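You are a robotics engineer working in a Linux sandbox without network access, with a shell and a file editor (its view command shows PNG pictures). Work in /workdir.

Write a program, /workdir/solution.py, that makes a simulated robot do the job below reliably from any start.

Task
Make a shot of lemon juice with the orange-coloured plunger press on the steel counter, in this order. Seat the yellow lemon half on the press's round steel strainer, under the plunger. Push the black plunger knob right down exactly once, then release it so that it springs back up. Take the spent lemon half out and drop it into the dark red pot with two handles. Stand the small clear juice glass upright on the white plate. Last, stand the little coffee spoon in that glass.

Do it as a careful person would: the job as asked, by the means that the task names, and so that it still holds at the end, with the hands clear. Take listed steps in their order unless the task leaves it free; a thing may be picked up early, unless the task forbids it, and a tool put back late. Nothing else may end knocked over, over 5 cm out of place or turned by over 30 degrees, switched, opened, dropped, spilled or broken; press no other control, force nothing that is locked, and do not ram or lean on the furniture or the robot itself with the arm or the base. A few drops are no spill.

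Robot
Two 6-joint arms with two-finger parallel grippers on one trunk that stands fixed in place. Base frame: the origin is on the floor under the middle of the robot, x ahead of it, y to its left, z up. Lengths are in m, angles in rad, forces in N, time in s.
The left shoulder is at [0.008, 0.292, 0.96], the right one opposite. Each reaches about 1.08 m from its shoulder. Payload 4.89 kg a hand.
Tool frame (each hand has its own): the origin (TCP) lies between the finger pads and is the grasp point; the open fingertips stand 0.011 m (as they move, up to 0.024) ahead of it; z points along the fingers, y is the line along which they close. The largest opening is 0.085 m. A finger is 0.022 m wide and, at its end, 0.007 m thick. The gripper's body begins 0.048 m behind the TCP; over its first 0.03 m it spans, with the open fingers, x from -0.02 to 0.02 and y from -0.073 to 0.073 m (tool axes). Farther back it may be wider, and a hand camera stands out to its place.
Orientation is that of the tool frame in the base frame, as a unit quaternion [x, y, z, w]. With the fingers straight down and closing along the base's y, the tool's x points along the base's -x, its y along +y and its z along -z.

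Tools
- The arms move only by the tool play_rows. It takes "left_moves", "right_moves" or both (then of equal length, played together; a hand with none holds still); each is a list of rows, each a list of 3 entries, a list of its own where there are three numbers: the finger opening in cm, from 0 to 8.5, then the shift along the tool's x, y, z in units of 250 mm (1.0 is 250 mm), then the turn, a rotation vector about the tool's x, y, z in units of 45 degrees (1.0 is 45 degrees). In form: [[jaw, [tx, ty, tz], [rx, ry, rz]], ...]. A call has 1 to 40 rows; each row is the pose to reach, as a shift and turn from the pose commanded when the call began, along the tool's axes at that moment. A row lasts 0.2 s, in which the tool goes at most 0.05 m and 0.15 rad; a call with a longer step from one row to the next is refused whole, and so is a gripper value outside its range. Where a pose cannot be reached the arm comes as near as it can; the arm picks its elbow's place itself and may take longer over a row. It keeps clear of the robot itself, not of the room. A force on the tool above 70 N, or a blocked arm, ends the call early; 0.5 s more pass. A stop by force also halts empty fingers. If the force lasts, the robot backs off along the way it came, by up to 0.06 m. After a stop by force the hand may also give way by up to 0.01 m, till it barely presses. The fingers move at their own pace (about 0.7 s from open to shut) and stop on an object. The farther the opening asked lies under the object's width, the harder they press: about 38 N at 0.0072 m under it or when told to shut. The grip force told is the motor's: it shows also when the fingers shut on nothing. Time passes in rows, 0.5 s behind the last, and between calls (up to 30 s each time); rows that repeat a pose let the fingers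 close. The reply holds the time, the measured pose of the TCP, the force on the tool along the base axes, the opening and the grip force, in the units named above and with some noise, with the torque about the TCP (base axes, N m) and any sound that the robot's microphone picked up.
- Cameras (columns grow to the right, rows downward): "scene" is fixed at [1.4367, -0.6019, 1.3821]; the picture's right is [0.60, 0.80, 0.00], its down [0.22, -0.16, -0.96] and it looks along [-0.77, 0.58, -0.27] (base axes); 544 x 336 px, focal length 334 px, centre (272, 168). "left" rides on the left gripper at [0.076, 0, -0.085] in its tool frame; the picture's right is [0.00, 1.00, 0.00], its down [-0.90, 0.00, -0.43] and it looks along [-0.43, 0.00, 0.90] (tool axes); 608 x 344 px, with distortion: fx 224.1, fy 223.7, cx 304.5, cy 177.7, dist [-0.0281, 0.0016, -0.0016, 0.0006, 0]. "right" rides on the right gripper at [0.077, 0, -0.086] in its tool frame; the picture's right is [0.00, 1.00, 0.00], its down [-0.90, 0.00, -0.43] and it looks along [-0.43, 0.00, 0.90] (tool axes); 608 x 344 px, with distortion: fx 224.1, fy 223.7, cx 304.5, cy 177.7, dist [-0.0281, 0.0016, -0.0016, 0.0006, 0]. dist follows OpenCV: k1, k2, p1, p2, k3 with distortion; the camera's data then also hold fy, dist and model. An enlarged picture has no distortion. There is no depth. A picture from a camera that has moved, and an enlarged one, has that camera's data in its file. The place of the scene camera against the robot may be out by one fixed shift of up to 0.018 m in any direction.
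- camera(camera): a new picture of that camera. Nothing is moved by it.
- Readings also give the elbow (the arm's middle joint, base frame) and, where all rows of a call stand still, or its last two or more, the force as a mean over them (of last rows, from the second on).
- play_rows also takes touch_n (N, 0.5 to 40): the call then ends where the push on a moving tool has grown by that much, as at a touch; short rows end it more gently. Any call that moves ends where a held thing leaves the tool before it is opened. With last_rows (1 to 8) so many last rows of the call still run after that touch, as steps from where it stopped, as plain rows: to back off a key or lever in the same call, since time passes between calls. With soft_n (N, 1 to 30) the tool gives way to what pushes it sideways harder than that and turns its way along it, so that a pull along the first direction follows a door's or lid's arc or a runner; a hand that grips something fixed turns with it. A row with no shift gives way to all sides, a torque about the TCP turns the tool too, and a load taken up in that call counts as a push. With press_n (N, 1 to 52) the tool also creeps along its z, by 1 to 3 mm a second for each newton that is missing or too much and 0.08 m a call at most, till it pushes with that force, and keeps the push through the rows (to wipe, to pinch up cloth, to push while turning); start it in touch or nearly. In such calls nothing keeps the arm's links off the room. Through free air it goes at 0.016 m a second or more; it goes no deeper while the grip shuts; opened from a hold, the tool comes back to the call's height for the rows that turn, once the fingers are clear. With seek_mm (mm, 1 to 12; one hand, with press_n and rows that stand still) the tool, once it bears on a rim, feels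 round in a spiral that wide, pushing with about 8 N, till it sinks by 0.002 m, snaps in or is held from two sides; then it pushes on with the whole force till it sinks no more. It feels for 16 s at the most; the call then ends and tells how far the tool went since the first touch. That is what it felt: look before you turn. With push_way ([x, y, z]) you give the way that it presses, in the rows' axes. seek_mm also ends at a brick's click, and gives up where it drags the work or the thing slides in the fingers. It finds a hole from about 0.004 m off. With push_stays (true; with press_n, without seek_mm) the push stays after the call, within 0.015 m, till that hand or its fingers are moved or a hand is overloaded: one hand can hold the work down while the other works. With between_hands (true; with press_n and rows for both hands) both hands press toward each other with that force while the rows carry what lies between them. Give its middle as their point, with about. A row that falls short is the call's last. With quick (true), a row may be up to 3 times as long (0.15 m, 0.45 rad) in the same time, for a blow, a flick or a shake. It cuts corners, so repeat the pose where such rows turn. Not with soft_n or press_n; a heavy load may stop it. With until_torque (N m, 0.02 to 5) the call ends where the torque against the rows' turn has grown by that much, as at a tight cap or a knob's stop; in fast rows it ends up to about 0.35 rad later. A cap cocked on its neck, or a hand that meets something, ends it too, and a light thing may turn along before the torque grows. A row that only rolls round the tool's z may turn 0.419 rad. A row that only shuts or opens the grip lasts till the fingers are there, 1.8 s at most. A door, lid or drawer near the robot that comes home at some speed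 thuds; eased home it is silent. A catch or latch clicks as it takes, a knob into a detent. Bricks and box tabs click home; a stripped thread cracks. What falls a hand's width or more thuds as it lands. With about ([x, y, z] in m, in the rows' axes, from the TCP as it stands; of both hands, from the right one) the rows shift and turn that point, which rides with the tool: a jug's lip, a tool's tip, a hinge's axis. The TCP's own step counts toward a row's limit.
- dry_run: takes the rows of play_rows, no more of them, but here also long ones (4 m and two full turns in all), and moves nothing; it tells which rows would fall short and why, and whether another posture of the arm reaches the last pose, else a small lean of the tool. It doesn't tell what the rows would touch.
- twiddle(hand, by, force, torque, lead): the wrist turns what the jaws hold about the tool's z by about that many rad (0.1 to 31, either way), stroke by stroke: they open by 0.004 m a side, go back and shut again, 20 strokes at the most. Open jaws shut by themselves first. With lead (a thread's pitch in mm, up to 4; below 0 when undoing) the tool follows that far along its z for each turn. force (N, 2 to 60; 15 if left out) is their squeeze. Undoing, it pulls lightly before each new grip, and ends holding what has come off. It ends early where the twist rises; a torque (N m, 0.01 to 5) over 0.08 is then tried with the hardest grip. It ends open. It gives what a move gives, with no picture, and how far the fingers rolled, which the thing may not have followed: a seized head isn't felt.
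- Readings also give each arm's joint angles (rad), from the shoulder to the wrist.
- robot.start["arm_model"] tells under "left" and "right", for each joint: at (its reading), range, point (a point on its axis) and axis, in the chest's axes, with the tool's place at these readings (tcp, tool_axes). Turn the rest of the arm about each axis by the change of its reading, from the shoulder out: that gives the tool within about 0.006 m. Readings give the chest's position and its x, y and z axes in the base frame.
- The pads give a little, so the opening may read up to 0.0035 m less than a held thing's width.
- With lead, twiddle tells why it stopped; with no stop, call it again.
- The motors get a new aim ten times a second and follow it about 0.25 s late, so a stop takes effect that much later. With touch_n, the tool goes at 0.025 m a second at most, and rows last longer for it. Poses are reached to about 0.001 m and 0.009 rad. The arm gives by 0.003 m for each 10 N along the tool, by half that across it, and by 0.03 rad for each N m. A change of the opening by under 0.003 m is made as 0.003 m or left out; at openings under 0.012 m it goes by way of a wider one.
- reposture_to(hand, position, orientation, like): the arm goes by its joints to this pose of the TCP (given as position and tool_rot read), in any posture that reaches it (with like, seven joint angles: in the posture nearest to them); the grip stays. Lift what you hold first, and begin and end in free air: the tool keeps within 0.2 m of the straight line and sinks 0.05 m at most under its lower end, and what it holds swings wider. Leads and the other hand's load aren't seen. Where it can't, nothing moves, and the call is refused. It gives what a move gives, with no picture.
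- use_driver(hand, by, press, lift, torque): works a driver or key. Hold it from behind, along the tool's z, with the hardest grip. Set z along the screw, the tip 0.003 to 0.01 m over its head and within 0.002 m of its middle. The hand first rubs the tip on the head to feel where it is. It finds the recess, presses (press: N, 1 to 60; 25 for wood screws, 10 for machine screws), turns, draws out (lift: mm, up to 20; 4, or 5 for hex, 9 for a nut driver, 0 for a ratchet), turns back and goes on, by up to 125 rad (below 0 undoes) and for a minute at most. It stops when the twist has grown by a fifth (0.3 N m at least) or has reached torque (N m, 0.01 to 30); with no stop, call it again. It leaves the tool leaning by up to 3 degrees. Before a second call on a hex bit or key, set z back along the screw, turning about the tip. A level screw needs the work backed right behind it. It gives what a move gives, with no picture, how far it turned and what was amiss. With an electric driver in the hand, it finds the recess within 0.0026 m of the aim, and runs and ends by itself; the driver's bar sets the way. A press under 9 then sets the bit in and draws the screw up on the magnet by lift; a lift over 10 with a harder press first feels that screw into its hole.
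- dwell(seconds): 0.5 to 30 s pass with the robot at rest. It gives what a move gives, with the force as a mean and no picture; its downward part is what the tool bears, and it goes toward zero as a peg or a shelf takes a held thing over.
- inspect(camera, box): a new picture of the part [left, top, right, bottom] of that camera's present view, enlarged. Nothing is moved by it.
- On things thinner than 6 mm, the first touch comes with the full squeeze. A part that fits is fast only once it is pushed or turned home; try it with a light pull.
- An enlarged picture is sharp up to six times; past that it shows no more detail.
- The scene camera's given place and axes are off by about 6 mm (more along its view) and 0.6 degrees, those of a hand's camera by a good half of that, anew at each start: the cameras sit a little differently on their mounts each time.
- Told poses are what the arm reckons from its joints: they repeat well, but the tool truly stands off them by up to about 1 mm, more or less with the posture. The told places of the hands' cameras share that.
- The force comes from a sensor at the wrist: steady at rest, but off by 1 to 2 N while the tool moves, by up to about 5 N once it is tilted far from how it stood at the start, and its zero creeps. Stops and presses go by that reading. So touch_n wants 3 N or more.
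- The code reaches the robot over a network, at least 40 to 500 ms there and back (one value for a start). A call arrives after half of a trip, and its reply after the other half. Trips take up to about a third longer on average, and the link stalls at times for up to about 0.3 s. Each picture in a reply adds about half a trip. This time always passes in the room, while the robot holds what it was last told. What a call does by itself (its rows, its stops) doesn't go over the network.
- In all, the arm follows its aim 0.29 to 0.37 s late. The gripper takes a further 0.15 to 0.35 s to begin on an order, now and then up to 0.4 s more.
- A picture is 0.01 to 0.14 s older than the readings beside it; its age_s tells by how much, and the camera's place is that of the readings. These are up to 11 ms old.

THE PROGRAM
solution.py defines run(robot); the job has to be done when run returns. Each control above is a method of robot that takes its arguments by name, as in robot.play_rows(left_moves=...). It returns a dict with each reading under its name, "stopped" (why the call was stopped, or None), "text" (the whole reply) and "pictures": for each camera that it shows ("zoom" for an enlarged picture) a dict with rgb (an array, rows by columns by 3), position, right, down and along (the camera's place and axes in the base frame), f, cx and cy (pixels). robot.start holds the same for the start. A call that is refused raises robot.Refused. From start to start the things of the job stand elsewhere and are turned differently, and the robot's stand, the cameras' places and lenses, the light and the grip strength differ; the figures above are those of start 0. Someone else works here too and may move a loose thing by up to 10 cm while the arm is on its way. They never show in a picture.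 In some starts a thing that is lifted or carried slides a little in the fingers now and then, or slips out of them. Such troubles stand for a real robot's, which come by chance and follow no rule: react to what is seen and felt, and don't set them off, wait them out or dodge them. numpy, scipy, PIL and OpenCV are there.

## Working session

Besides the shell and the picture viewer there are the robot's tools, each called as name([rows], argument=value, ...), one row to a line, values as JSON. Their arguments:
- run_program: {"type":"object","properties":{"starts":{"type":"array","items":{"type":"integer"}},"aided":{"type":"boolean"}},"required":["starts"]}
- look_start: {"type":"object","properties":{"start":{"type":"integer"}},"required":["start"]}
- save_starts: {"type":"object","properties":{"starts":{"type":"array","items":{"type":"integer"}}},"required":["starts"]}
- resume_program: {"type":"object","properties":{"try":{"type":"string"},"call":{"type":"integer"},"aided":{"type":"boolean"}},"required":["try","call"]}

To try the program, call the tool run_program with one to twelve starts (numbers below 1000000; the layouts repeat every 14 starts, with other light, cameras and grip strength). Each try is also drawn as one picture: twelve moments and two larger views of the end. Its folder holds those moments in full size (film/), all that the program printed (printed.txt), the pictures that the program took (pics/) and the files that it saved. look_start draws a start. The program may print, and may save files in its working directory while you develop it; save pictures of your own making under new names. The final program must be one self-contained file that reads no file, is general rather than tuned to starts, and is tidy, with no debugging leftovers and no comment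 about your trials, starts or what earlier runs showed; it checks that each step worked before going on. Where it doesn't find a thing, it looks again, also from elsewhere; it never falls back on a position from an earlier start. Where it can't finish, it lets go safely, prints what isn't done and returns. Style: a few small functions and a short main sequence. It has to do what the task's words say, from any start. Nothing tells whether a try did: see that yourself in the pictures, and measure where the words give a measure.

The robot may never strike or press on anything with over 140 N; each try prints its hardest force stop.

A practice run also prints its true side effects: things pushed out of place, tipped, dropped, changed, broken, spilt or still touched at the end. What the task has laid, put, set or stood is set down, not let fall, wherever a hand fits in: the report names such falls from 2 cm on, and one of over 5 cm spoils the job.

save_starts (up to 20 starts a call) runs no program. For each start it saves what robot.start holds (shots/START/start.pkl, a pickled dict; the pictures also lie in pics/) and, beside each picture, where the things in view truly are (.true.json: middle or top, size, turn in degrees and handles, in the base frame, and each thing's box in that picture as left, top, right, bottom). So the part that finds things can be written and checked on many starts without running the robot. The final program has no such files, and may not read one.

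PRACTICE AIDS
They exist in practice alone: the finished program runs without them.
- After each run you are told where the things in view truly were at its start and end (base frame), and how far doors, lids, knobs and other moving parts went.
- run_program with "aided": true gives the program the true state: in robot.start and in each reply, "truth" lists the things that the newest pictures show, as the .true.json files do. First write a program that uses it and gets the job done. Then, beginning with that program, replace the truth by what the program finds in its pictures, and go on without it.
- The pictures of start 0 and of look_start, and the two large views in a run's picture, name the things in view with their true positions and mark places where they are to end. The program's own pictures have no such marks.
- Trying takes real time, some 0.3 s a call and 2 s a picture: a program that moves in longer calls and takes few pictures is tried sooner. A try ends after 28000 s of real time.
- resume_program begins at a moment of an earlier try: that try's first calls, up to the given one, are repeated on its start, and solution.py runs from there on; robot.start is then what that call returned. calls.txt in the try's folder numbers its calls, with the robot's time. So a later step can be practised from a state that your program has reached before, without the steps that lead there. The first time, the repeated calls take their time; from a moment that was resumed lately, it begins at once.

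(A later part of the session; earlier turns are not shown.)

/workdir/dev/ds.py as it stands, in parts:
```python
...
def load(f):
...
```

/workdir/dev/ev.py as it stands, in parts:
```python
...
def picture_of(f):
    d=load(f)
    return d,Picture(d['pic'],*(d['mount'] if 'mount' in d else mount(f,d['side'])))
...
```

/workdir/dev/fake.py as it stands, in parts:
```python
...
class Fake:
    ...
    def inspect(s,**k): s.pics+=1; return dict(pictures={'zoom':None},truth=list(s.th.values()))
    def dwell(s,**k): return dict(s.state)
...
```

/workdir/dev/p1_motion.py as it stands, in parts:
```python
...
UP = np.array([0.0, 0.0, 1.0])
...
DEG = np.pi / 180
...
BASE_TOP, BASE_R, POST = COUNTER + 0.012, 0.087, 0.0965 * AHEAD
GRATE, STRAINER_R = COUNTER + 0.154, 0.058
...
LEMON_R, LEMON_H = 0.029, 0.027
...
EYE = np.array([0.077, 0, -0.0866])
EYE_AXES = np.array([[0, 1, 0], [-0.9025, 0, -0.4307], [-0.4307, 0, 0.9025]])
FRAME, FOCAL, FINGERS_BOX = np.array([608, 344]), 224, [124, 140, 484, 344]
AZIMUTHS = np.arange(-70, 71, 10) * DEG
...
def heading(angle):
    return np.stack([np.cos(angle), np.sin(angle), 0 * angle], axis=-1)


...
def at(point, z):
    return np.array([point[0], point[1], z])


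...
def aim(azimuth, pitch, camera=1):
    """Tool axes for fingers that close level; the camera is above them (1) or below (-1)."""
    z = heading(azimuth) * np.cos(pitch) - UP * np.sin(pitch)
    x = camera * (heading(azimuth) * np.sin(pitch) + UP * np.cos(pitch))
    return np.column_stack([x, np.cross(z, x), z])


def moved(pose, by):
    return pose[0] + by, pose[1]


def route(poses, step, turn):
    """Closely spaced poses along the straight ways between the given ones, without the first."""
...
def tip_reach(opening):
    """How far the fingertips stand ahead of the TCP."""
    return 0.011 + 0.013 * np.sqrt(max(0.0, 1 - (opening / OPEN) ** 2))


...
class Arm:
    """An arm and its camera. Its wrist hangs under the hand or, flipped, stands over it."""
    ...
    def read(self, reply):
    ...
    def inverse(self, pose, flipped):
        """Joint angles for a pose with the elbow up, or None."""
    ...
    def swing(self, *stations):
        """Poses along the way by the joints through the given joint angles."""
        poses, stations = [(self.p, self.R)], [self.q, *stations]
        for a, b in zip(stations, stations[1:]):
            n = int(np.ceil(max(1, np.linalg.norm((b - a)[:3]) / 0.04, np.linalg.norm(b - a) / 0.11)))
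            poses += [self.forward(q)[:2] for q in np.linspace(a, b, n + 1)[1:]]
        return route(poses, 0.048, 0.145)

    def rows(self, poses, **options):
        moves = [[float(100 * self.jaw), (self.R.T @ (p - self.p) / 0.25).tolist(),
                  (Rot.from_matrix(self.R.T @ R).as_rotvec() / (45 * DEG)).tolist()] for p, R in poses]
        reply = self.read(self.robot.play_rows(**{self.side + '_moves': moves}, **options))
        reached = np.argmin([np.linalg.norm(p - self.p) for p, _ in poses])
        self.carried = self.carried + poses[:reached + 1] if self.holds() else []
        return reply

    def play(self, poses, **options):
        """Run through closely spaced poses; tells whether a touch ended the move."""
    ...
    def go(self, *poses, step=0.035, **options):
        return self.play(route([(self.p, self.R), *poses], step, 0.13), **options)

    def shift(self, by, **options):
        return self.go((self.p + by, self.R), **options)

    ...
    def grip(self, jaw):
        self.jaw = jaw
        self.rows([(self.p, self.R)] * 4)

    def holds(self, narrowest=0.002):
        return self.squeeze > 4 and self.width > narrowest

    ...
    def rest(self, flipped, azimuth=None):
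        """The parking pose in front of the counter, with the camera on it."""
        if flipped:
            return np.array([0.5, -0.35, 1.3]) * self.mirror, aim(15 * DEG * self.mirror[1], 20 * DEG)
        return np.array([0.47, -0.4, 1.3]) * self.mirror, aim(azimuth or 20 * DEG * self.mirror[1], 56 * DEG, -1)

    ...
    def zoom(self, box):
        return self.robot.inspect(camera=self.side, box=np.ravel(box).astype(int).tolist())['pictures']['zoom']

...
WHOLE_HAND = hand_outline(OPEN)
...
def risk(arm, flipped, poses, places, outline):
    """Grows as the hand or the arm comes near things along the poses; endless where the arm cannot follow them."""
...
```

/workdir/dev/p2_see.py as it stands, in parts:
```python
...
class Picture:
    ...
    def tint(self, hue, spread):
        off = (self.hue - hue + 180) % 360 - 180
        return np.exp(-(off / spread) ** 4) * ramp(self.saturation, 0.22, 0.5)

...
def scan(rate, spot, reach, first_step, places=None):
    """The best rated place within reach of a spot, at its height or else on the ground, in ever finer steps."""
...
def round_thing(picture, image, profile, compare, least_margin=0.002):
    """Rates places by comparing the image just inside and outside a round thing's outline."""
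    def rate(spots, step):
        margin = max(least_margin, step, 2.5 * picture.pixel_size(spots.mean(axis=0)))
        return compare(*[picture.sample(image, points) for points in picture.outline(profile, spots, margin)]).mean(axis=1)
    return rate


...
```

```bash
cd /workdir && cat > /tmp/fitl.py <<'E'
import sys; sys.path.insert(0,'dev')
from ev import *
import glob
for f in sorted(glob.glob('runs/01[56]_start*/*_lemon.pkl')):
    d,pic=picture_of(f); t=d['P']['lemon']
    if abs(t[2]-1.034)>0.003: continue
    rng=np.linalg.norm(pic.eye-t)
    best=[]
    for r in (0.029,0.031):
      for h in (0.012,0.015,0.018,0.021,0.024,0.027):
        dome=[(r*np.cos(a),h*np.sin(a)) for a in np.linspace(0,1.4,8)]
        rate=round_thing(pic,pic.tint(52,15),dome,stands_out,0.001)
        s,p=scan(rate,at(t,GRATE),0.02,0.002)
        best.append((round(s,2),r,h,((p-t)*1000).round(1)))
    best.sort(key=lambda b:-b[0])
    print(f,'rng %.2f'%rng,t[2],best[:3])
E
python /tmp/fitl.py
```

```text
runs/015_start1/08_lemon.pkl rng 0.22 1.034 [(np.float32(0.75), 0.031, 0.027, array([0.4, 1.1, 0. ])), (np.float32(0.73), 0.031, 0.024, array([0.9, 1.1, 0. ])), (np.float32(0.69), 0.029, 0.027, array([-1.1,  1.1,  0. ]))]
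runs/015_start1/10_lemon.pkl rng 0.70 1.034 [(np.float32(0.78), 0.031, 0.027, array([5.6, 4.4, 0. ])), (np.float32(0.62), 0.029, 0.027, array([6.4, 3.6, 0. ])), (np.float32(0.59), 0.031, 0.024, array([8.9, 8.4, 0. ]))]
runs/015_start8/10_lemon.pkl rng 0.21 1.034 [(np.float32(0.76), 0.031, 0.024, array([0.4, 0.4, 0. ])), (np.float32(0.74), 0.029, 0.027, array([-0.9, -0.4,  0. ])), (np.float32(0.71), 0.031, 0.027, array([-1.6, -1.1,  0. ]))]
runs/015_start8/12_lemon.pkl rng 0.86 1.034 [(np.float32(0.61), 0.031, 0.027, array([10.9,  9.6,  0. ])), (np.float32(0.58), 0.029, 0.024, array([19.1, 17.1,  0. ])), (np.float32(0.58), 0.029, 0.027, array([12.4, 11.6,  0. ]))]
runs/016_start2/034_lemon.pkl rng 0.22 1.034 [(np.float32(0.71), 0.031, 0.027, array([ 0.9, -0.4,  0. ])), (np.float32(0.69), 0.031, 0.024, array([3.1, 0.4, 0. ])), (np.float32(0.63), 0.029, 0.027, array([ 1.6, -0.4,  0. ]))]
runs/016_start2/038_lemon.pkl rng 0.72 1.034 [(np.float32(0.63), 0.031, 0.027, array([7.6, 6.4, 0. ])), (np.float32(0.57), 0.029, 0.024, array([14.9, 11.6,  0. ])), (np.float32(0.57), 0.029, 0.027, array([9.6, 6.9, 0. ]))]
runs/016_start2/040_lemon.pkl rng 0.22 1.034 [(np.float32(0.83), 0.029, 0.027, array([-1.6, -1.6,  0. ])), (np.float32(0.82), 0.029, 0.024, array([-1.1, -2.4,  0. ])), (np.float32(0.77), 0.029, 0.021, array([-0.9, -3.1,  0. ]))]
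runs/016_start2/041_lemon.pkl rng 0.22 1.034 [(np.float32(0.74), 0.029, 0.027, array([ 0.4, -0.4,  0. ])), (np.float32(0.73), 0.031, 0.024, array([ 2.4, -1.6,  0. ])), (np.float32(0.72), 0.031, 0.027, array([ 1.6, -0.9,  0. ]))]
runs/016_start2/042_lemon.pkl rng 0.79 1.034 [(np.float32(0.79), 0.031, 0.027, array([ 3.6, -1.6,  0. ])), (np.float32(0.74), 0.029, 0.027, array([ 3.6, -1.6,  0. ])), (np.float32(0.64), 0.031, 0.024, array([ 7.6, -6.4,  0. ]))]
runs/016_start2/048_lemon.pkl rng 0.72 1.033 [(np.float32(0.7), 0.031, 0.018, array([3.6, 1.6, 1. ])), (np.float32(0.66), 0.031, 0.015, array([7.8, 5.1, 1. ])), (np.float32(0.65), 0.031, 0.021, array([-0.9, -1.6,  1. ]))]
runs/016_start2/051_lemon.pkl rng 0.72 1.033 [(np.float32(0.7), 0.031, 0.018, array([3.6, 0.9, 1. ])), (np.float32(0.68), 0.031, 0.021, array([-1.6, -2.4,  1. ])), (np.float32(0.67), 0.029, 0.024, array([-4.4, -5.1,  1. ]))]
runs/016_start2/053_lemon.pkl rng 0.22 1.033 [(np.float32(0.94), 0.031, 0.018, array([0.4, 1.1, 1. ])), (np.float32(0.93), 0.031, 0.021, array([-0.9,  1.1,  1. ])), (np.float32(0.9), 0.029, 0.024, array([-3.1,  0.4,  1. ]))]
runs/016_start3/031_lemon.pkl rng 0.22 1.034 [(np.float32(0.74), 0.029, 0.027, array([2.4, 3.1, 0. ])), (np.float32(0.72), 0.031, 0.024, array([3.6, 4.4, 0. ])), (np.float32(0.71), 0.031, 0.027, array([1.6, 3.6, 0. ]))]
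runs/016_start3/035_lemon.pkl rng 0.71 1.034 [(np.float32(0.7), 0.029, 0.027, array([-0.4,  0.4,  0. ])), (np.float32(0.67), 0.031, 0.027, array([-0.4,  0.4,  0. ])), (np.float32(0.62), 0.031, 0.024, array([2.9, 3.6, 0. ]))]
runs/016_start3/036_lemon.pkl rng 0.72 1.034 [(np.float32(0.66), 0.031, 0.027, array([-1.1, -1.8,  0. ])), (np.float32(0.61), 0.029, 0.027, array([-0.4, -1.6,  0. ])), (np.float32(0.59), 0.031, 0.024, array([ 2.9, -6.9,  0. ]))]
runs/016_start3/042_lemon.pkl rng 0.71 1.033 [(np.float32(0.78), 0.029, 0.018, array([-3.1, -2.4,  1. ])), (np.float32(0.74), 0.031, 0.015, array([-0.9,  0.4,  1. ])), (np.float32(0.72), 0.031, 0.018, array([-2.9, -1.6,  1. ]))]
runs/016_start3/045_lemon.pkl rng 0.71 1.033 [(np.float32(0.76), 0.029, 0.018, array([-2.9, -1.6,  1. ])), (np.float32(0.74), 0.031, 0.015, array([-1.1,  0.9,  1. ])), (np.float32(0.72), 0.031, 0.018, array([-3.6, -2.4,  1. ]))]
runs/016_start3/047_lemon.pkl rng 0.22 1.033 [(np.float32(0.97), 0.029, 0.021, array([-0.4,  0.4,  1. ])), (np.float32(0.97), 0.031, 0.015, array([ 1.6, -0.4,  1. ])), (np.float32(0.96), 0.031, 0.018, array([1.1, 0.4, 1. ]))]
runs/016_start3/050_lemon.pkl rng 0.71 1.033 [(np.float32(0.75), 0.031, 0.015, array([-1.1,  0.9,  1. ])), (np.float32(0.73), 0.029, 0.018, array([-2.9, -1.6,  1. ])), (np.float32(0.71), 0.031, 0.018, array([-3.6, -2.4,  1. ]))]
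runs/016_start3/052_lemon.pkl rng 0.22 1.033 [(np.float32(0.97), 0.029, 0.021, array([-1.6,  0.4,  1. ])), (np.float32(0.94), 0.029, 0.018, array([0.4, 0.4, 1. ])), (np.float32(0.93), 0.031, 0.015, array([ 1.6, -0.4,  1. ]))]
runs/016_start3/055_lemon.pkl rng 0.71 1.033 [(np.float32(0.73), 0.031, 0.015, array([-1.6, -0.4,  1. ])), (np.float32(0.72), 0.029, 0.018, array([-2.9, -2.4,  1. ])), (np.float32(0.7), 0.029, 0.015, array([-0.4,  0.4,  1. ]))]
runs/016_start3/057_lemon.pkl rng 0.22 1.033 [(np.float32(0.97), 0.029, 0.021, array([-0.4, -0.4,  1. ])), (np.float32(0.94), 0.031, 0.015, array([ 1.6, -0.4,  1. ])), (np.float32(0.93), 0.029, 0.024, array([-2.4, -0.4,  1. ]))]
runs/016_start3/060_lemon.pkl rng 0.71 1.033 [(np.float32(0.73), 0.031, 0.015, array([-1.6, -0.4,  1. ])), (np.float32(0.71), 0.029, 0.015, array([-0.4, -0.4,  1. ])), (np.float32(0.71), 0.029, 0.018, array([-2.9, -2.4,  1. ]))]
runs/016_start3/062_lemon.pkl rng 0.22 1.033 [(np.float32(0.96), 0.029, 0.021, array([-0.4, -0.4,  1. ])), (np.float32(0.93), 0.029, 0.018, array([ 0.4, -0.4,  1. ])), (np.float32(0.9), 0.029, 0.024, array([-1.6,  0.4,  1. ]))]
runs/016_start3/065_lemon.pkl rng 0.71 1.033 [(np.float32(0.72), 0.029, 0.015, array([-0.4,  1.6,  1. ])), (np.float32(0.7), 0.031, 0.015, array([-0.9,  1.1,  1. ])), (np.float32(0.69), 0.029, 0.018, array([-2.9, -0.9,  1. ]))]
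runs/016_start3/067_lemon.pkl rng 0.22 1.033 [(np.float32(0.94), 0.029, 0.018, array([1.1, 1.1, 1. ])), (np.float32(0.92), 0.029, 0.021, array([-0.4,  1.1,  1. ])), (np.float32(0.87), 0.029, 0.015, array([1.6, 1.1, 1. ]))]
```

```bash
cd /workdir && cp dev/p3_steps.py dev/old/p3_016.py && cp dev/p2_see.py dev/old/p2_016.py && cp dev/p1_motion.py dev/old/p1_016.py && cat > dev/x1.py <<'E'

def lemon_truth(arm):
    r = arm.robot.inspect(camera=arm.side, box=[154, 20, 454, 190])
    return [t for t in r['truth'] if t['name'] == 'lemon half'][0]

def show(arm, r, tag):
    print(f"  {tag} t={r['t']:.1f} z={arm.p[2]:.4f} F={arm.force.round(1)} w={arm.width} g={arm.squeeze}", (r['stopped'] or '')[:60])

def run(robot):
    arm = Arm(robot, 'left'); arm.jaw = 0.074
    centre = np.array([0.83, -0.01, GRATE]); az = -10 * DEG
    def pinch(place, pitch, a, h):
        R = aim(az, pitch * DEG)
        return at(place, GRATE) + a / 1000 * heading(az) + h / 1000 * UP - R @ [-0.011, 0, tip_reach(2 * LEMON_R)], R
    for pitch, a, h in [(31, -2, 2), (31, 2, 2), (31, 2, 1), (31, 6, 1), (16, 5, 1), (16, 0, 1), (16, 10, 1), (16, 5, 3), (16, -4, 2), (12, 6, 1.5)]:
        t = lemon_truth(arm)
        print('trial', pitch, a, h, t['centre'], t['tilt'], t['foot_top_z'])
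        P = pinch(np.array(t['centre']), pitch, a, h)
        if arm.inverse(P, False) is None:
            print('no ik'); continue
        arm.go(moved(P, 0.016 * UP - 0.03 * heading(az)), moved(P, 0.016 * UP), step=0.015)
        arm.go(P, step=0.003, touch_n=3)
        arm.jaw = 0.046
        show(arm, arm.rows([(arm.p, arm.R)]), 'grip')
        for _ in range(2):
            show(arm, robot.dwell(seconds=0.5) if False else arm.read(robot.dwell(seconds=0.5)), 'dwell')
        if arm.squeeze < 18:
            arm.jaw = 0.042
            show(arm, arm.rows([(arm.p, arm.R)] * 2), 'grip2')
        show(arm, arm.rows(route([(arm.p, arm.R), moved(P, 0.016 * UP)], 0.006, 0.1)), 'lift')
        if arm.holds(0.04):
            Q = pinch(centre, pitch, a, h + 1)
            show(arm, arm.rows(route([(arm.p, arm.R), moved(Q, 0.016 * UP - 0.03 * heading(az)), moved(Q, 0.016 * UP)], 0.03, 0.1)), 'shake')
            t = lemon_truth(arm)
            print('  held', t['centre'], t['tilt'], t['foot_top_z'])
            arm.go(Q, step=0.003, touch_n=3)
        arm.grip(0.074)
        arm.shift(0.016 * UP - 0.02 * heading(az), step=0.01)
E
cat dev/p1_motion.py dev/x1.py > solution.py; python -m py_compile solution.py
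```

```text
(no output)
```

resume_program(try="016_start3", call=127, aided=true)

```text
start 3: the program ran to its end; ended at 270 s after 46 calls; force stops 0; side effects: none; picture: runs/017_start3/film.png
truly, at the start (base frame, m): lemon half middle [0.807, -0.172, 0.902], turned 69.0 degrees; citrus press strainer top [0.83, -0.01, 1.034], turned 90.0 degrees; citrus press plunger middle [0.83, -0.01, 1.193], slid to -0.0 (shut 0.0, open 0.086); enamel pot middle [0.764, 0.302, 0.94], turned 142.0 degrees; small glass middle [0.83, -0.01, 0.942], turned -90.0 degrees; serving platter middle [0.793, -0.209, 0.894], turned 69.0 degrees; coffee spoon middle [0.702, -0.476, 0.885], turned 128.0 degrees
truly, at the end (base frame, m): lemon half middle [0.833, -0.013, 1.046], turned 47.0 degrees; citrus press strainer top [0.83, -0.01, 1.034], turned 90.0 degrees; citrus press plunger middle [0.83, -0.01, 1.193], slid to -0.0 (shut 0.0, open 0.086); enamel pot middle [0.764, 0.302, 0.94], turned 142.0 degrees; small glass middle [0.83, -0.01, 0.942], turned -90.0 degrees; serving platter middle [0.793, -0.209, 0.894], turned 69.0 degrees; coffee spoon middle [0.702, -0.476, 0.885], turned 128.0 degrees; brava sauce pump head middle [1.11, -0.25, 1.113], slid to -0.0 (shut 0.0, open 0.03); napkin drawer middle [0.756, 0.059, 0.695], slid to 0.0 (shut 0.0, open 0.4)
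truly, parts that move: citrus press plunger slides from 0 (shut) to 86 (open) mm: -0 at the start, -0 to 77.7 on the way, -0 at the end; brava sauce pump head slides from 0 (shut) to 30 (open) mm: -0 at the start, -0 to -0 on the way, -0 at the end; napkin drawer slides from 0 (shut) to 400 (open) mm: 0 at the start, 0 to 0 on the way, 0 at the end; alioli pump head slides from 0 (shut) to 30 (open) mm: -0 at the start, -0 to -0 on the way, -0 at the end
trial 31 -2 2 [0.827, -0.012, 1.046] 0 [1.033, 1.06]
  grip t=216.5 z=1.0579 F=[-0.2 -2.1  3.4] w=0.0468 g=12.3 
  dwell t=217.6 z=1.0580 F=[-0.1 -2.6  3.1] w=0.0476 g=4.7 
  dwell t=218.8 z=1.0580 F=[ 0.2 -2.3  3.1] w=0.0476 g=4.7 
  grip2 t=220.3 z=1.0576 F=[-0.8 -2.2  2.6] w=0.0463 g=22.1 
  lift t=221.7 z=1.0699 F=[-0.6 -2.4 -1.5] w=0.04 g=0.0 stopped in row 3 (left hand): the held thing left the tool; 
trial 31 2 2 [0.831, -0.012, 1.046] 0 [1.033, 1.06]
  grip t=230.4 z=1.0577 F=[-1.6 -1.   3.4] w=0.0484 g=10.4 
  dwell t=231.5 z=1.0577 F=[-1.6 -1.   3. ] w=0.0484 g=10.4 
  dwell t=232.7 z=1.0577 F=[-1.4 -1.1  3.4] w=0.0484 g=10.0 
  grip2 t=234.6 z=1.0581 F=[ 0.4 -2.3  4.4] w=0.0463 g=21.4 
  lift t=235.9 z=1.0699 F=[-0.9 -2.2 -1.2] w=0.0525 g=0.7 stopped in row 3 (left hand): the held thing left the tool; 
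trial 31 2 1 [0.832, -0.013, 1.046] 0 [1.033, 1.06]
  grip t=244.9 z=1.0564 F=[-1.6 -1.4  3.1] w=0.0491 g=13.9 
  dwell t=246.1 z=1.0564 F=[-1.5 -1.6  3.1] w=0.0491 g=14.2 
  dwell t=247.2 z=1.0564 F=[-1.3 -1.8  3. ] w=0.0491 g=13.9 
  grip2 t=249.3 z=1.0568 F=[ 0.1 -2.7  3.4] w=0.0463 g=23.4 
  lift t=250.6 z=1.0689 F=[-0.4 -2.5 -1.1] w=0.0512 g=0.2 stopped in row 3 (left hand): the held thing left the tool; 
trial 31 6 1 [0.834, -0.013, 1.046] 0 [1.033, 1.06]
  grip t=259.7 z=1.0556 F=[-0.8 -2.2 -0.6] w=0.0504 g=0.0 
  dwell t=260.9 z=1.0566 F=[-0.1 -2.   2.3] w=0.0476 g=2.6 
  dwell t=262.1 z=1.0566 F=[-0.1 -2.3  2.2] w=0.0476 g=3.9 
  grip2 t=263.7 z=1.0571 F=[-1.4 -3.3  3.9] w=0.0452 g=14.3 
  lift t=265.0 z=1.0685 F=[-0.7 -2.2 -1.5] w=0.052 g=0.0 stopped in row 3 (left hand): the held thing left the tool; 
trial 16 5 1 [0.833, -0.013, 1.046] 0 [1.033, 1.06]
no ik
trial 16 0 1 [0.833, -0.013, 1.046] 0 [1.033, 1.06]
no ik
trial 16 10 1 [0.833, -0.013, 1.046] 0 [1.033, 1.06]
no ik
trial 16 5 3 [0.833, -0.013, 1.046] 0 [1.033, 1.06]
no ik
trial 16 -4 2 [0.833, -0.013, 1.046] 0 [1.033, 1.06]
no ik
trial 12 6 1.5 [0.833, -0.013, 1.046] 0 [1.033, 1.06]
no ik
```

```bash
cd /workdir && cat > /tmp/t.py <<'E'
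import sys,pickle,json
exec(open('dev/p1_motion.py').read())
class R: pass
for i in range(14):
    r=R(); r.start=pickle.load(open(f'shots/{i}/start.pkl','rb'))
    th={}
    for c in ['left','right','scene']:
        for t in json.load(open(f'shots/{i}/pics/000_{c}.true.json'))['things']: th[t['name']]=t
    P=np.array(th['citrus press strainer']['top']); out=''
    for side in ('left','right'):
        a=Arm(r,side)
        for fl in (False,True):
          for cam in (1,-1):
            ok=[p for p in range(8,40,2) if any(a.inverse((P+0.02*UP,aim(az,p*DEG,cam)),fl) is not None and a.inverse((P+0.035*UP-0.115*heading(az),aim(az,p*DEG,cam)),fl) is not None for az in AZIMUTHS[3:-3])]
            out+=f' {side[0]}{"f" if fl else ""}{cam}:{ok[:1]+ok[-1:]}'
    print(i,P[:2],th['enamel pot']['centre'][:2],out)
E
python /tmp/t.py
```

```text
0 [0.88 0.04] [0.774, 0.434]  l1:[12, 38] l-1:[8, 38] lf1:[8, 34] lf-1:[12, 32] r1:[10, 38] r-1:[8, 38] rf1:[8, 26] rf-1:[14, 24]
1 [0.78 0.04] [0.698, 0.429]  l1:[10, 38] l-1:[8, 38] lf1:[8, 38] lf-1:[10, 38] r1:[10, 38] r-1:[8, 38] rf1:[8, 38] rf-1:[10, 38]
2 [ 0.88 -0.06] [0.976, 0.323]  l1:[8, 38] l-1:[8, 38] lf1:[8, 24] lf-1:[18, 22] r1:[12, 38] r-1:[8, 38] rf1:[8, 34] rf-1:[12, 34]
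3 [ 0.83 -0.01] [0.764, 0.302]  l1:[10, 38] l-1:[8, 38] lf1:[8, 38] lf-1:[10, 38] r1:[10, 38] r-1:[8, 38] rf1:[8, 38] rf-1:[10, 38]
4 [0.83 0.19] [0.771, 0.507]  l1:[8, 38] l-1:[8, 38] lf1:[8, 38] lf-1:[8, 38] r1:[10, 38] r-1:[8, 38] rf1:[8, 16] rf-1:[]
5 [ 0.78 -0.06] [0.686, 0.296]  l1:[12, 38] l-1:[8, 38] lf1:[8, 38] lf-1:[12, 38] r1:[10, 38] r-1:[8, 38] rf1:[8, 38] rf-1:[10, 38]
6 [ 0.93 -0.11] [0.894, 0.209]  l1:[12, 38] l-1:[8, 38] lf1:[] lf-1:[] r1:[10, 38] r-1:[8, 38] rf1:[8, 30] rf-1:[10, 28]
7 [ 0.88 -0.06] [0.796, 0.448]  l1:[8, 38] l-1:[8, 38] lf1:[8, 24] lf-1:[18, 22] r1:[12, 38] r-1:[8, 38] rf1:[8, 34] rf-1:[12, 34]
8 [0.98 0.09] [0.898, 0.327]  l1:[10, 38] l-1:[8, 38] lf1:[8, 18] lf-1:[10, 12] r1:[18, 38] r-1:[8, 38] rf1:[] rf-1:[]
9 [0.83 0.04] [0.738, 0.29]  l1:[10, 38] l-1:[8, 38] lf1:[8, 38] lf-1:[10, 38] r1:[8, 38] r-1:[8, 38] rf1:[8, 34] rf-1:[8, 34]
10 [ 0.93 -0.01] [0.866, 0.32]  l1:[10, 38] l-1:[8, 38] lf1:[8, 18] lf-1:[14, 16] r1:[10, 38] r-1:[8, 38] rf1:[8, 20] rf-1:[14, 18]
11 [0.78 0.04] [0.742, 0.428]  l1:[10, 38] l-1:[8, 38] lf1:[8, 38] lf-1:[10, 38] r1:[10, 38] r-1:[8, 38] rf1:[8, 38] rf-1:[10, 38]
12 [0.93 0.09] [0.957, 0.464]  l1:[8, 38] l-1:[8, 38] lf1:[8, 28] lf-1:[8, 26] r1:[10, 38] r-1:[8, 38] rf1:[8, 8] rf-1:[]
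13 [0.93 0.09] [0.956, 0.396]  l1:[8, 38] l-1:[8, 38] lf1:[8, 28] lf-1:[8, 26] r1:[10, 38] r-1:[8, 38] rf1:[8, 8] rf-1:[]
```

```bash
cd /workdir && cat > dev/x1.py <<'E'
from PIL import Image

def lemon_truth(arm):
    r = arm.robot.inspect(camera=arm.side, box=[154, 20, 454, 190])
    return [t for t in r['truth'] if t['name'] == 'lemon half'][0]

def show(arm, r, tag):
    print(f"  {tag} t={r['t']:.1f} z={arm.p[2]:.4f} F={arm.force.round(1)} w={arm.width} g={arm.squeeze}", (r['stopped'] or '')[:60])

N = [0]
def snap(eye, spot):
    *across, depth = EYE_AXES @ (eye.R.T @ (spot - eye.p) - EYE)
    m = FRAME / 2 + FOCAL * np.array(across) / depth
    N[0] += 1
    Image.fromarray(eye.zoom([m - [51, 29], m + [51, 29]])['rgb']).save(f'snap{N[0]}.png')

def run(robot):
    arm, eye = Arm(robot, 'left'), Arm(robot, 'right'); arm.jaw = 0.074
    centre = np.array([0.83, -0.01, GRATE])
    R = aim(75 * DEG, 25 * DEG, -1)
    eye.play(eye.swing(eye.inverse((centre + 0.04 * UP - 0.3 * heading(75 * DEG) - R @ EYE, R), False)))
    def pinch(place, az, pitch, a, h, w=2 * LEMON_R):
        R = aim(az * DEG, pitch * DEG)
        return at(place, GRATE) + a / 1000 * heading(az * DEG) + h / 1000 * UP - R @ [-0.011, 0, tip_reach(w)], R
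    t = np.array(lemon_truth(arm)['centre'])
    # the grate's height by touch
    P = pinch(t, -10, 31, 2, 0, 0.074)
    arm.go(moved(P, 0.016 * UP), step=0.015); arm.go(moved(P, 0.003 * UP))
    for k in range(2, -6, -1):
        r = arm.rows([moved(P, k / 1000 * UP)] * 2); print('grate', k, round((arm.p[2] - P[0][2]) * 1000, 1), arm.force.round(1))
        if arm.force[2] > 8: break
    snap(eye, centre)
    arm.go(moved(P, 0.035 * UP - 0.02 * heading(-10 * DEG)), step=0.01)
    # the lemon's height by touch
    arm.grip(0.0)
    P = pinch(t, -10, 31, 0, 0, 0.0)
    arm.go(moved(P, 0.032 * UP), step=0.01)
    for k in range(28, 8, -2):
        r = arm.rows([moved(P, k / 1000 * UP)] * 2); print('top', k, round((arm.p[2] - P[0][2]) * 1000, 1), arm.force.round(1))
        if arm.force[2] > 5: break
    snap(eye, centre)
    arm.go(moved(P, 0.035 * UP - 0.02 * heading(-10 * DEG)), step=0.01)
    arm.grip(0.074)
    for az, pitch, a, h, jaw in [(-10, 31, 2, -1, 0.046), (-10, 31, 2, 1, 0.035), (-35, 15, 5, 1, 0.046), (-35, 15, 5, 3, 0.046), (-35, 15, 10, 0, 0.04), (-35, 15, 0, 1, 0.046)]:
        t = lemon_truth(arm)
        print('trial', az, pitch, a, h, jaw, t['centre'], t['tilt'], t['foot_top_z'])
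        P = pinch(np.array(t['centre']), az, pitch, a, h)
        if arm.inverse(P, False) is None:
            print('no ik'); continue
        arm.go(moved(P, 0.016 * UP - 0.03 * heading(az * DEG)), moved(P, 0.016 * UP), step=0.015)
        arm.go(P, step=0.003, touch_n=3)
        arm.jaw = jaw
        show(arm, arm.rows([(arm.p, arm.R)]), 'grip')
        show(arm, arm.read(robot.dwell(seconds=0.5)), 'dwell')
        snap(eye, centre)
        if arm.squeeze < 18:
            arm.jaw = jaw - 0.004
            show(arm, arm.rows([(arm.p, arm.R)] * 2), 'grip2')
        show(arm, arm.rows(route([(arm.p, arm.R), moved(P, 0.016 * UP)], 0.006, 0.1)), 'lift')
        if arm.holds(0.04):
            Q = pinch(centre, az, pitch, a, h + 1)
            show(arm, arm.rows(route([(arm.p, arm.R), moved(Q, 0.016 * UP - 0.03 * heading(az * DEG)), moved(Q, 0.016 * UP)], 0.03, 0.1)), 'shake')
            t = lemon_truth(arm)
            print('  held', t['centre'], t['tilt'], t['foot_top_z'])
            arm.go(Q, step=0.003, touch_n=3)
        arm.grip(0.074)
        arm.shift(0.016 * UP - 0.02 * heading(az * DEG), step=0.01)
E
cat dev/p1_motion.py dev/x1.py > solution.py; python -m py_compile solution.py; python - <<'E'
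import pickle
exec(open('/workdir/dev/p1_motion.py').read())
class R: pass
r=R(); r.start=pickle.load(open('/workdir/shots/3/start.pkl','rb'))
e=Arm(r,'right'); centre=np.array([0.83,-0.01,GRATE]); Rr=aim(75*DEG,25*DEG,-1); pose=(centre + 0.04 * UP - 0.3 * heading(75 * DEG) - Rr @ EYE, Rr); print(pose[0], e.inverse(pose,False))
pl={'press':at(centre,BASE_TOP),'plate':np.array([0.793,-0.209,.88])}
e.q=e.inverse(e.rest(False),False); e.p,e.R=e.rest(False); print(risk(e,False,e.swing(e.inverse(pose,False)),pl,WHOLE_HAND))
l=Arm(r,'left'); print(l.inverse((centre+0.02*UP,aim(-35*DEG,15*DEG)),False))
E
```

```text
[ 0.78109041 -0.19253307  1.10718696] [-0.17954628  0.46218401  1.49659135  2.13317884  0.44352719 -1.37814798]
1.82158636629496e-08
None
```

```bash
cd /workdir && python - <<'E'
import pickle
exec(open('/workdir/dev/p1_motion.py').read())
class R: pass
r=R(); r.start=pickle.load(open('/workdir/shots/3/start.pkl','rb'))
centre=np.array([0.83,-0.01,GRATE])
for side in ('left','right'):
  l=Arm(r,side)
  for cam in (1,-1):
    for p in (12,16,20,24):
        print(side,cam,p,[(int(round(az/DEG)), q[[3,5]].round(1).tolist()) for az in AZIMUTHS for q in [l.inverse((centre+0.02*UP,aim(az,p*DEG,cam)),False)] if q is not None])
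E
```

```text
left 1 12 [(-70, [3.3, 2.7]), (-60, [3.4, 2.9]), (-50, [3.5, 3.0]), (10, [3.4, -3.0]), (20, [3.3, -2.9])]
left 1 16 [(-70, [3.1, 2.6]), (-60, [3.3, 2.8]), (-50, [3.4, 2.9]), (-40, [3.5, 3.0]), (0, [3.4, -3.0]), (10, [3.3, -2.9]), (20, [3.2, -2.8])]
left 1 20 [(-70, [3.0, 2.5]), (-60, [3.2, 2.7]), (-50, [3.3, 2.9]), (-40, [3.4, 3.0]), (0, [3.3, -3.0]), (10, [3.2, -2.9]), (20, [3.1, -2.7])]
left 1 24 [(-70, [2.8, 2.5]), (-60, [3.1, 2.7]), (-50, [3.2, 2.8]), (-40, [3.3, 2.9]), (0, [3.2, -2.9]), (10, [3.1, -2.8]), (20, [2.9, -2.7])]
left -1 12 [(-70, [3.3, -0.4]), (-60, [3.4, -0.3]), (-50, [3.5, -0.2]), (-40, [3.6, -0.1]), (-30, [3.6, -0.0]), (-20, [3.6, 0.0]), (-10, [3.6, 0.1]), (0, [3.5, 0.1]), (10, [3.4, 0.2]), (20, [3.3, 0.3])]
left -1 16 [(-70, [3.1, -0.5]), (-60, [3.3, -0.3]), (-50, [3.4, -0.2]), (-40, [3.5, -0.1]), (-30, [3.5, -0.1]), (-20, [3.5, 0.0]), (-10, [3.5, 0.1]), (0, [3.4, 0.1]), (10, [3.3, 0.2]), (20, [3.2, 0.3])]
left -1 20 [(-70, [3.0, -0.6]), (-60, [3.2, -0.4]), (-50, [3.3, -0.3]), (-40, [3.4, -0.2]), (-30, [3.4, -0.1]), (-20, [3.4, 0.0]), (-10, [3.4, 0.1]), (0, [3.3, 0.2]), (10, [3.2, 0.3]), (20, [3.1, 0.4])]
left -1 24 [(-70, [2.8, -0.7]), (-60, [3.1, -0.5]), (-50, [3.2, -0.3]), (-40, [3.3, -0.2]), (-30, [3.3, -0.1]), (-20, [3.3, 0.0]), (-10, [3.3, 0.1]), (0, [3.2, 0.2]), (10, [3.1, 0.3]), (20, [2.9, 0.5])]
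right 1 12 [(-20, [3.3, -2.9]), (-10, [3.5, -3.0]), (50, [3.5, 3.0]), (60, [3.4, 2.9]), (70, [3.2, 2.7])]
right 1 16 [(-20, [3.2, -2.8]), (-10, [3.3, -2.9]), (0, [3.4, -3.0]), (40, [3.5, 3.0]), (50, [3.4, 2.9]), (60, [3.3, 2.8]), (70, [3.1, 2.6])]
right 1 20 [(-20, [3.1, -2.7]), (-10, [3.2, -2.9]), (0, [3.3, -3.0]), (40, [3.4, 3.0]), (50, [3.3, 2.9]), (60, [3.2, 2.7]), (70, [3.0, 2.5])]
right 1 24 [(-20, [3.0, -2.7]), (-10, [3.1, -2.8]), (0, [3.2, -3.0]), (40, [3.3, 2.9]), (50, [3.2, 2.8]), (60, [3.0, 2.6]), (70, [2.8, 2.4])]
right -1 12 [(-20, [3.3, 0.3]), (-10, [3.5, 0.2]), (0, [3.5, 0.1]), (10, [3.6, 0.0]), (20, [3.6, -0.0]), (30, [3.6, -0.1]), (40, [3.6, -0.1]), (50, [3.5, -0.2]), (60, [3.4, -0.3]), (70, [3.2, -0.4])]
right -1 16 [(-20, [3.2, 0.3]), (-10, [3.3, 0.2]), (0, [3.4, 0.1]), (10, [3.5, 0.1]), (20, [3.5, -0.0]), (30, [3.5, -0.1]), (40, [3.5, -0.1]), (50, [3.4, -0.2]), (60, [3.3, -0.4]), (70, [3.1, -0.5])]
right -1 20 [(-20, [3.1, 0.4]), (-10, [3.2, 0.3]), (0, [3.3, 0.2]), (10, [3.4, 0.1]), (20, [3.4, -0.0]), (30, [3.4, -0.1]), (40, [3.4, -0.2]), (50, [3.3, -0.3]), (60, [3.2, -0.4]), (70, [3.0, -0.6])]
right -1 24 [(-20, [3.0, 0.5]), (-10, [3.1, 0.3]), (0, [3.2, 0.2]), (10, [3.3, 0.1]), (20, [3.3, -0.0]), (30, [3.3, -0.1]), (40, [3.3, -0.2]), (50, [3.2, -0.3]), (60, [3.0, -0.5]), (70, [2.8, -0.7])]
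```

```bash
cd /workdir && sed -i 's/(-35, 15/(10, 15/g' dev/x1.py && cat dev/p1_motion.py dev/x1.py > solution.py; python -m py_compile solution.py
```

```text
(no output)
```

resume_program(try="016_start3", call=127, aided=true)

```text
start 3: the program ran to its end; ended at 336 s after 94 calls; force stops 0; side effects: none; picture: runs/018_start3/film.png
truly, at the start (base frame, m): lemon half middle [0.807, -0.172, 0.902], turned 69.0 degrees; citrus press strainer top [0.83, -0.01, 1.034], turned 90.0 degrees; citrus press plunger middle [0.83, -0.01, 1.193], slid to -0.0 (shut 0.0, open 0.086); enamel pot middle [0.764, 0.302, 0.94], turned 142.0 degrees; small glass middle [0.83, -0.01, 0.942], turned -90.0 degrees; serving platter middle [0.793, -0.209, 0.894], turned 69.0 degrees; coffee spoon middle [0.702, -0.476, 0.885], turned 128.0 degrees
truly, at the end (base frame, m): lemon half middle [0.832, -0.01, 1.046], turned 51.0 degrees; citrus press strainer top [0.83, -0.01, 1.034], turned 90.0 degrees; citrus press plunger middle [0.83, -0.01, 1.193], slid to -0.0 (shut 0.0, open 0.086); enamel pot middle [0.764, 0.302, 0.94], turned 142.0 degrees; small glass middle [0.83, -0.01, 0.942], turned -90.0 degrees; serving platter middle [0.793, -0.209, 0.894], turned 69.0 degrees; coffee spoon middle [0.702, -0.476, 0.885], turned 128.0 degrees; brava sauce pump head middle [1.11, -0.25, 1.113], slid to -0.0 (shut 0.0, open 0.03); clay dish middle [0.936, -0.43, 0.896], turned 90.0 degrees; napkin drawer middle [0.756, 0.059, 0.695], slid to 0.0 (shut 0.0, open 0.4); alioli pump head middle [1.11, -0.43, 1.113], slid to -0.0 (shut 0.0, open 0.03)
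truly, parts that move: citrus press plunger slides from 0 (shut) to 86 (open) mm: -0 at the start, -0 to -0 on the way, -0 at the end; napkin drawer slides from 0 (shut) to 400 (open) mm: 0 at the start, 0 to 0 on the way, 0 at the end; brava sauce pump head slides from 0 (shut) to 30 (open) mm: -0 at the start, -0 to -0 on the way, -0 at the end; alioli pump head slides from 0 (shut) to 30 (open) mm: -0 at the start, -0 to -0 on the way, -0 at the end
.0 [-0.4 -2.3 -0.8]
top 26 26.1 [-0.8 -2.1 -0.2]
top 24 24.1 [-0.4 -2.1 -0.4]
top 22 21.9 [-0.2 -2.4 -0.2]
top 20 19.8 [-0.6 -2.3 -0.4]
top 18 18.1 [-1.  -2.3 -0.1]
top 16 15.9 [-0.9 -2.5 -0.6]
top 14 14.8 [-0.7 -1.6  2.2]
top 12 14.5 [-1.4 -0.9  6.5]
trial -10 31 2 -1 0.046 [0.824, -0.011, 1.046] 0 [1.033, 1.06]
  grip t=252.9 z=1.0550 F=[-1.  -2.4  1.7] w=0.0499 g=19.3 
  dwell t=254.1 z=1.0550 F=[-1.2 -2.4  1.5] w=0.0499 g=19.4 
  lift t=255.7 z=1.0667 F=[-0.9 -2.  -1. ] w=0.0447 g=0.2 stopped in row 3 (left hand): the held thing left the tool; 
trial -10 31 2 1 0.035 [0.826, -0.011, 1.046] 0 [1.033, 1.06]
  grip t=264.9 z=1.0565 F=[-0.6 -2.5  2.4] w=0.0424 g=36.1 
  dwell t=266.0 z=1.0565 F=[-0.6 -2.6  2.3] w=0.0421 g=35.8 
  lift t=267.8 z=1.0694 F=[-0.9 -2.6 -1.8] w=0.0421 g=35.2 
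  shake t=269.0 z=1.0718 F=[-0.7 -1.9 -1.2] w=0.0421 g=34.7 
  held [0.831, -0.011, 1.062] 0 [1.048, 1.076]
trial 10 15 5 1 0.046 [0.831, -0.01, 1.046] 0 [1.033, 1.06]
  grip t=280.1 z=1.0510 F=[-2.  -3.   0.2] w=0.0468 g=2.6 
  dwell t=281.3 z=1.0510 F=[-1.9 -2.6  0.2] w=0.0468 g=3.1 
  grip2 t=283.3 z=1.0504 F=[-2.7 -2.8  1.4] w=0.0452 g=16.3 
  lift t=284.4 z=1.0647 F=[-1.  -2.3 -1.7] w=0.0403 g=0.1 stopped in row 3 (left hand): the held thing left the tool; 
trial 10 15 5 3 0.046 [0.831, -0.01, 1.046] 0 [1.033, 1.06]
  grip t=293.2 z=1.0532 F=[-1.7 -2.6 -0.7] w=0.0463 g=0.2 
  dwell t=294.3 z=1.0532 F=[-1.8 -2.7 -0.6] w=0.0463 g=0.1 
  grip2 t=297.4 z=1.0535 F=[-1.  -2.9  0. ] w=0.0437 g=5.2 stopped in row 2 (left hand): the held thing left the tool; 
  lift t=298.5 z=1.0662 F=[-1.3 -3.2 -1. ] w=0.0421 g=0.0 stopped in row 3 (left hand): the held thing left the tool; 
trial 10 15 10 0 0.04 [0.831, -0.011, 1.046] 0 [1.033, 1.06]
  grip t=307.8 z=1.0511 F=[-1.  -3.   2.2] w=0.0432 g=17.0 
  dwell t=308.9 z=1.0511 F=[-1.  -3.2  2.1] w=0.0432 g=17.0 
  grip2 t=311.2 z=1.0507 F=[-1.3 -2.7 -0.6] w=0.0424 g=27.8 
  lift t=312.6 z=1.0651 F=[-1.1 -2.8 -1.7] w=0.0424 g=26.9 
  shake t=313.9 z=1.0675 F=[-1.2 -3.  -1.5] w=0.0424 g=26.9 
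  held [0.831, -0.01, 1.063] 0 [1.049, 1.076]
trial 10 15 0 1 0.046 [0.831, -0.01, 1.046] 0 [1.033, 1.06]
  grip t=324.6 z=1.0511 F=[-1.3 -3.  -0.1] w=0.0468 g=1.1 
  dwell t=325.7 z=1.0511 F=[-1.5 -3.2  0.1] w=0.0468 g=1.6 
  grip2 t=327.5 z=1.0509 F=[-1.3 -2.9 -0.4] w=0.0447 g=14.9 
  lift t=328.8 z=1.0670 F=[-1.1 -3.2 -1.9] w=0.0447 g=15.0 
  shake t=330.1 z=1.0682 F=[-1.8 -3.  -1.6] w=0.0447 g=14.5 
  held [0.831, -0.011, 1.064] 1 [1.05, 1.078]
```

```bash
cd /workdir && head -20 runs/018_start3/printed.txt; python - <<'E'
from PIL import Image
W=Image.new('RGB',(608*2,344*4))
for k in range(8):
    W.paste(Image.open(f'runs/018_start3/snap{k+1}.png').resize((608,344)),(608*(k%2),344*(k//2)))
W.save('/tmp/m.png')
E
```

```text
grate 2 1.0 [-0.9 -2.  -0.8]
grate 1 1.4 [-0.3 -2.3 -0.7]
grate 0 0.1 [ 0.  -2.2 -0.5]
grate -1 -0.3 [ 0.1 -2.   1.7]
grate -2 -0.2 [ 0.4 -2.   5.3]
grate -3 -0.2 [ 1.8 -0.2 10.3]
top 28 28.0 [-0.4 -2.3 -0.8]
top 26 26.1 [-0.8 -2.1 -0.2]
top 24 24.1 [-0.4 -2.1 -0.4]
top 22 21.9 [-0.2 -2.4 -0.2]
top 20 19.8 [-0.6 -2.3 -0.4]
top 18 18.1 [-1.  -2.3 -0.1]
top 16 15.9 [-0.9 -2.5 -0.6]
top 14 14.8 [-0.7 -1.6  2.2]
top 12 14.5 [-1.4 -0.9  6.5]
trial -10 31 2 -1 0.046 [0.824, -0.011, 1.046] 0 [1.033, 1.06]
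  grip t=252.9 z=1.0550 F=[-1.  -2.4  1.7] w=0.0499 g=19.3 
  dwell t=254.1 z=1.0550 F=[-1.2 -2.4  1.5] w=0.0499 g=19.4 
  lift t=255.7 z=1.0667 F=[-0.9 -2.  -1. ] w=0.0447 g=0.2 stopped in row 3 (left hand): the held thing left the tool; 
trial -10 31 2 1 0.035 [0.826, -0.011, 1.046] 0 [1.033, 1.06]
```

View /tmp/m.png

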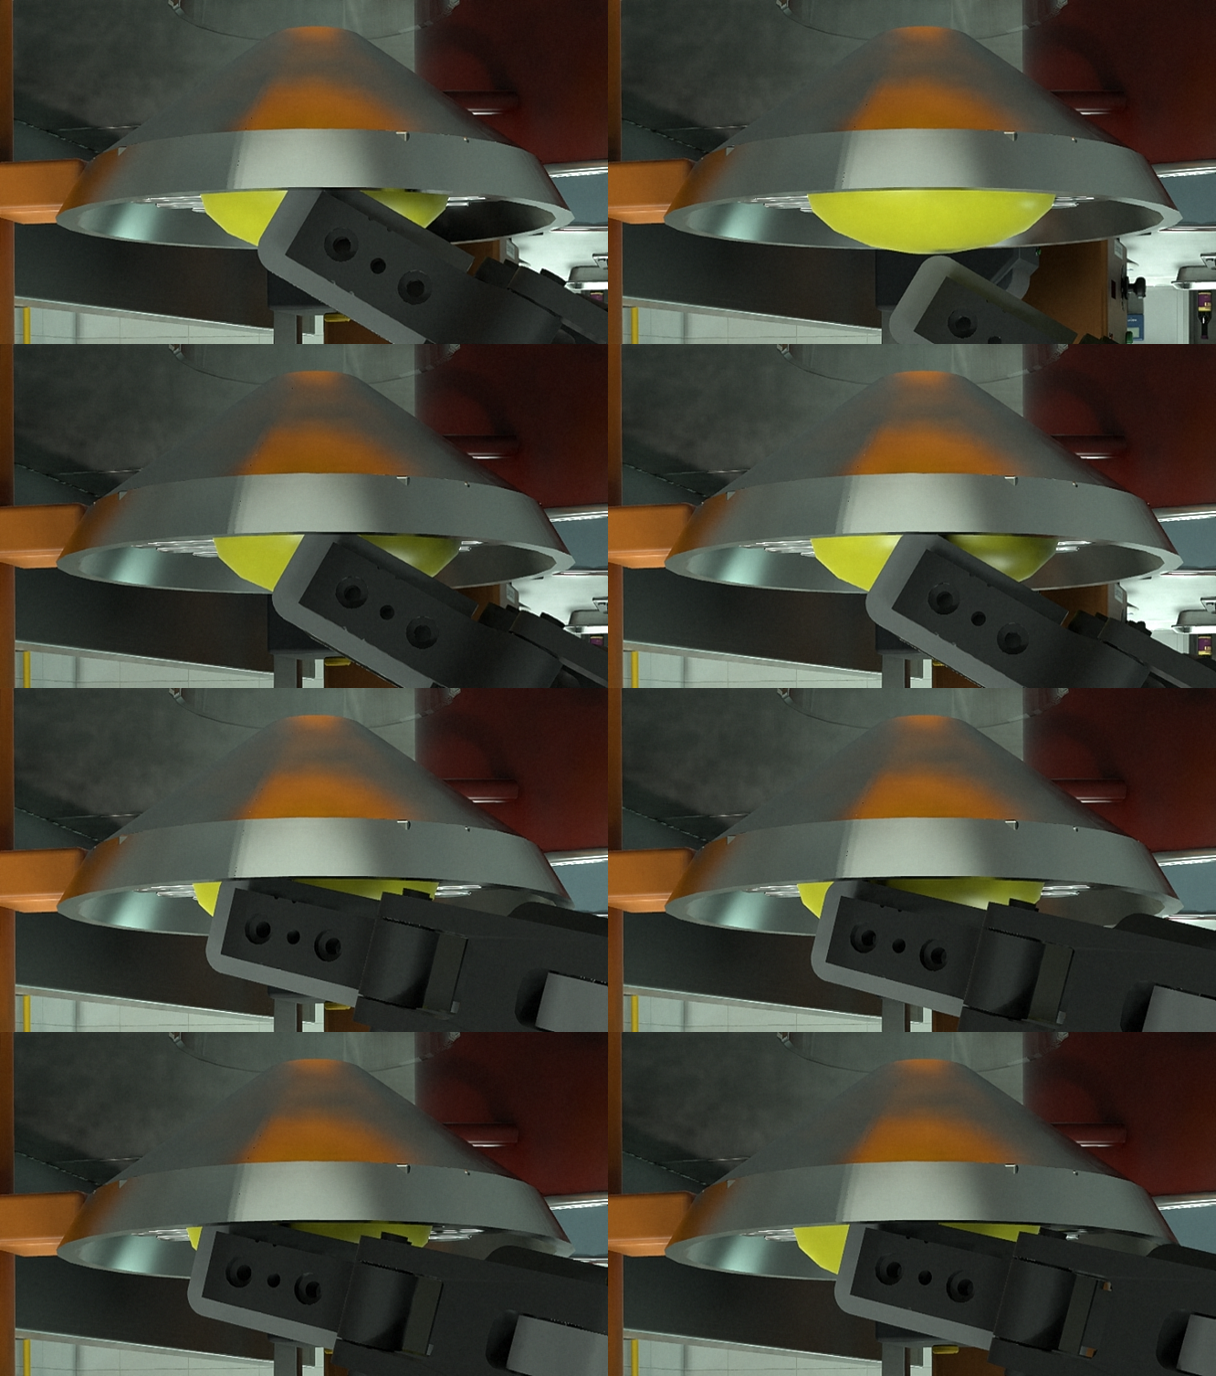

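```bash
cd /workdir && grep -h -A14 "== drop_the\|== seat_the" runs/015_start[18]/printed.txt | grep -v PIC | grep "g=[1-9]" | cut -c1-130 | head; cat > dev/x1.py <<'E'

def lemon_truth(arm):
    r = arm.robot.inspect(camera=arm.side, box=[154, 20, 454, 190])
    return [t for t in r['truth'] if t['name'] == 'lemon half'][0]

def show(arm, r, tag):
    print(f"  {tag} t={r['t']:.1f} z={arm.p[2]:.4f} F={arm.force.round(1)} w={arm.width} g={arm.squeeze}", (r['stopped'] or '')[:60])

def run(robot):
    arm = Arm(robot, 'left'); arm.jaw = 0.066
    centre = np.array([0.83, -0.01, GRATE])
    def pinch(place, az, pitch, a, h, w=2 * LEMON_R):
        R = aim(az * DEG, pitch * DEG)
        return at(place, GRATE) + a / 1000 * heading(az * DEG) + h / 1000 * UP - R @ [-0.011, 0, tip_reach(w)], R
    for az, pitch, a, h, jaw in [(-10, 31, 2, 2, 0.02), (-10, 31, -3, 1, 0.02), (-10, 31, 7, 1, 0.02), (-10, 31, 1, 4, 0.02), (-10, 31, 1, 0, 0.02), (-10, 31, 0, 7, 0.02),
                                 (10, 15, 3, 1, 0.02), (10, 15, -3, 1, 0.02), (10, 15, 3, 3, 0.02), (10, 15, 8, 2, 0.02)]:
        t = lemon_truth(arm)
        print('trial', az, pitch, a, h, jaw, t['centre'], t['tilt'], t['yaw'])
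        P = pinch(np.array(t['centre']), az, pitch, a, h)
        arm.go(moved(P, 0.012 * UP), P, step=0.008)
        arm.jaw = jaw
        show(arm, arm.rows([(arm.p, arm.R)] * 2), 'grip')
        Q = pinch(centre, az, pitch, a, h + 1)
        show(arm, arm.rows(route([(arm.p, arm.R), moved(P, 0.012 * UP)], 0.006, 0.1) + route([moved(P, 0.012 * UP), moved(Q, 0.012 * UP - 0.03 * heading(az * DEG)), moved(Q, 0.012 * UP)], 0.03, 0.1)), 'lift')
        if arm.holds(0.02):
            t = lemon_truth(arm)
            print('  held', t['centre'], t['tilt'], t['yaw'], t['foot_top_z'])
            arm.go(Q, step=0.005)
        arm.jaw = 0.066
        arm.rows([(arm.p, arm.R)] * 2)
E
cat dev/p1_motion.py dev/x1.py > solution.py; python -m py_compile solution.py
```

```text
  t=40.8 right p=[ 0.7519 -0.1764  0.9116] err=[ 0.4  1.  -0.1] F=[ 3.   1.  -1.8] w=0.0522 g=14.4   
  t=42.7 right p=[ 0.7509 -0.1777  0.9474] err=[-0.3 -0.7  0.3] F=[ 3.4  1.3 -2.9] w=0.0522 g=14.8   
  t=44.9 right p=[ 0.7108 -0.1767  1.0719] err=[-0.4  0.3 -0.1] F=[ 4.2  1.  -3.3] w=0.0522 g=14.4   
  t=47.9 right p=[0.722  0.0295 1.0731] err=[-0.6 -0.4  1.1] F=[ 4.3  1.3 -3.5] w=0.0522 g=14.5   
  t=50.6 right p=[0.7666 0.0378 1.0707] err=[ 0.3  0.2 -1.3] F=[ 3.7  1.  -3.3] w=0.0522 g=14.9 {'touch_n': 6}  
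  t=53.5 right p=[0.7701 0.0382 1.0572] err=[-0.1 -0.1  1.2] F=[ 3.2  0.5 -0.8] w=0.0522 g=14.6 {'touch_n': 3}  
```

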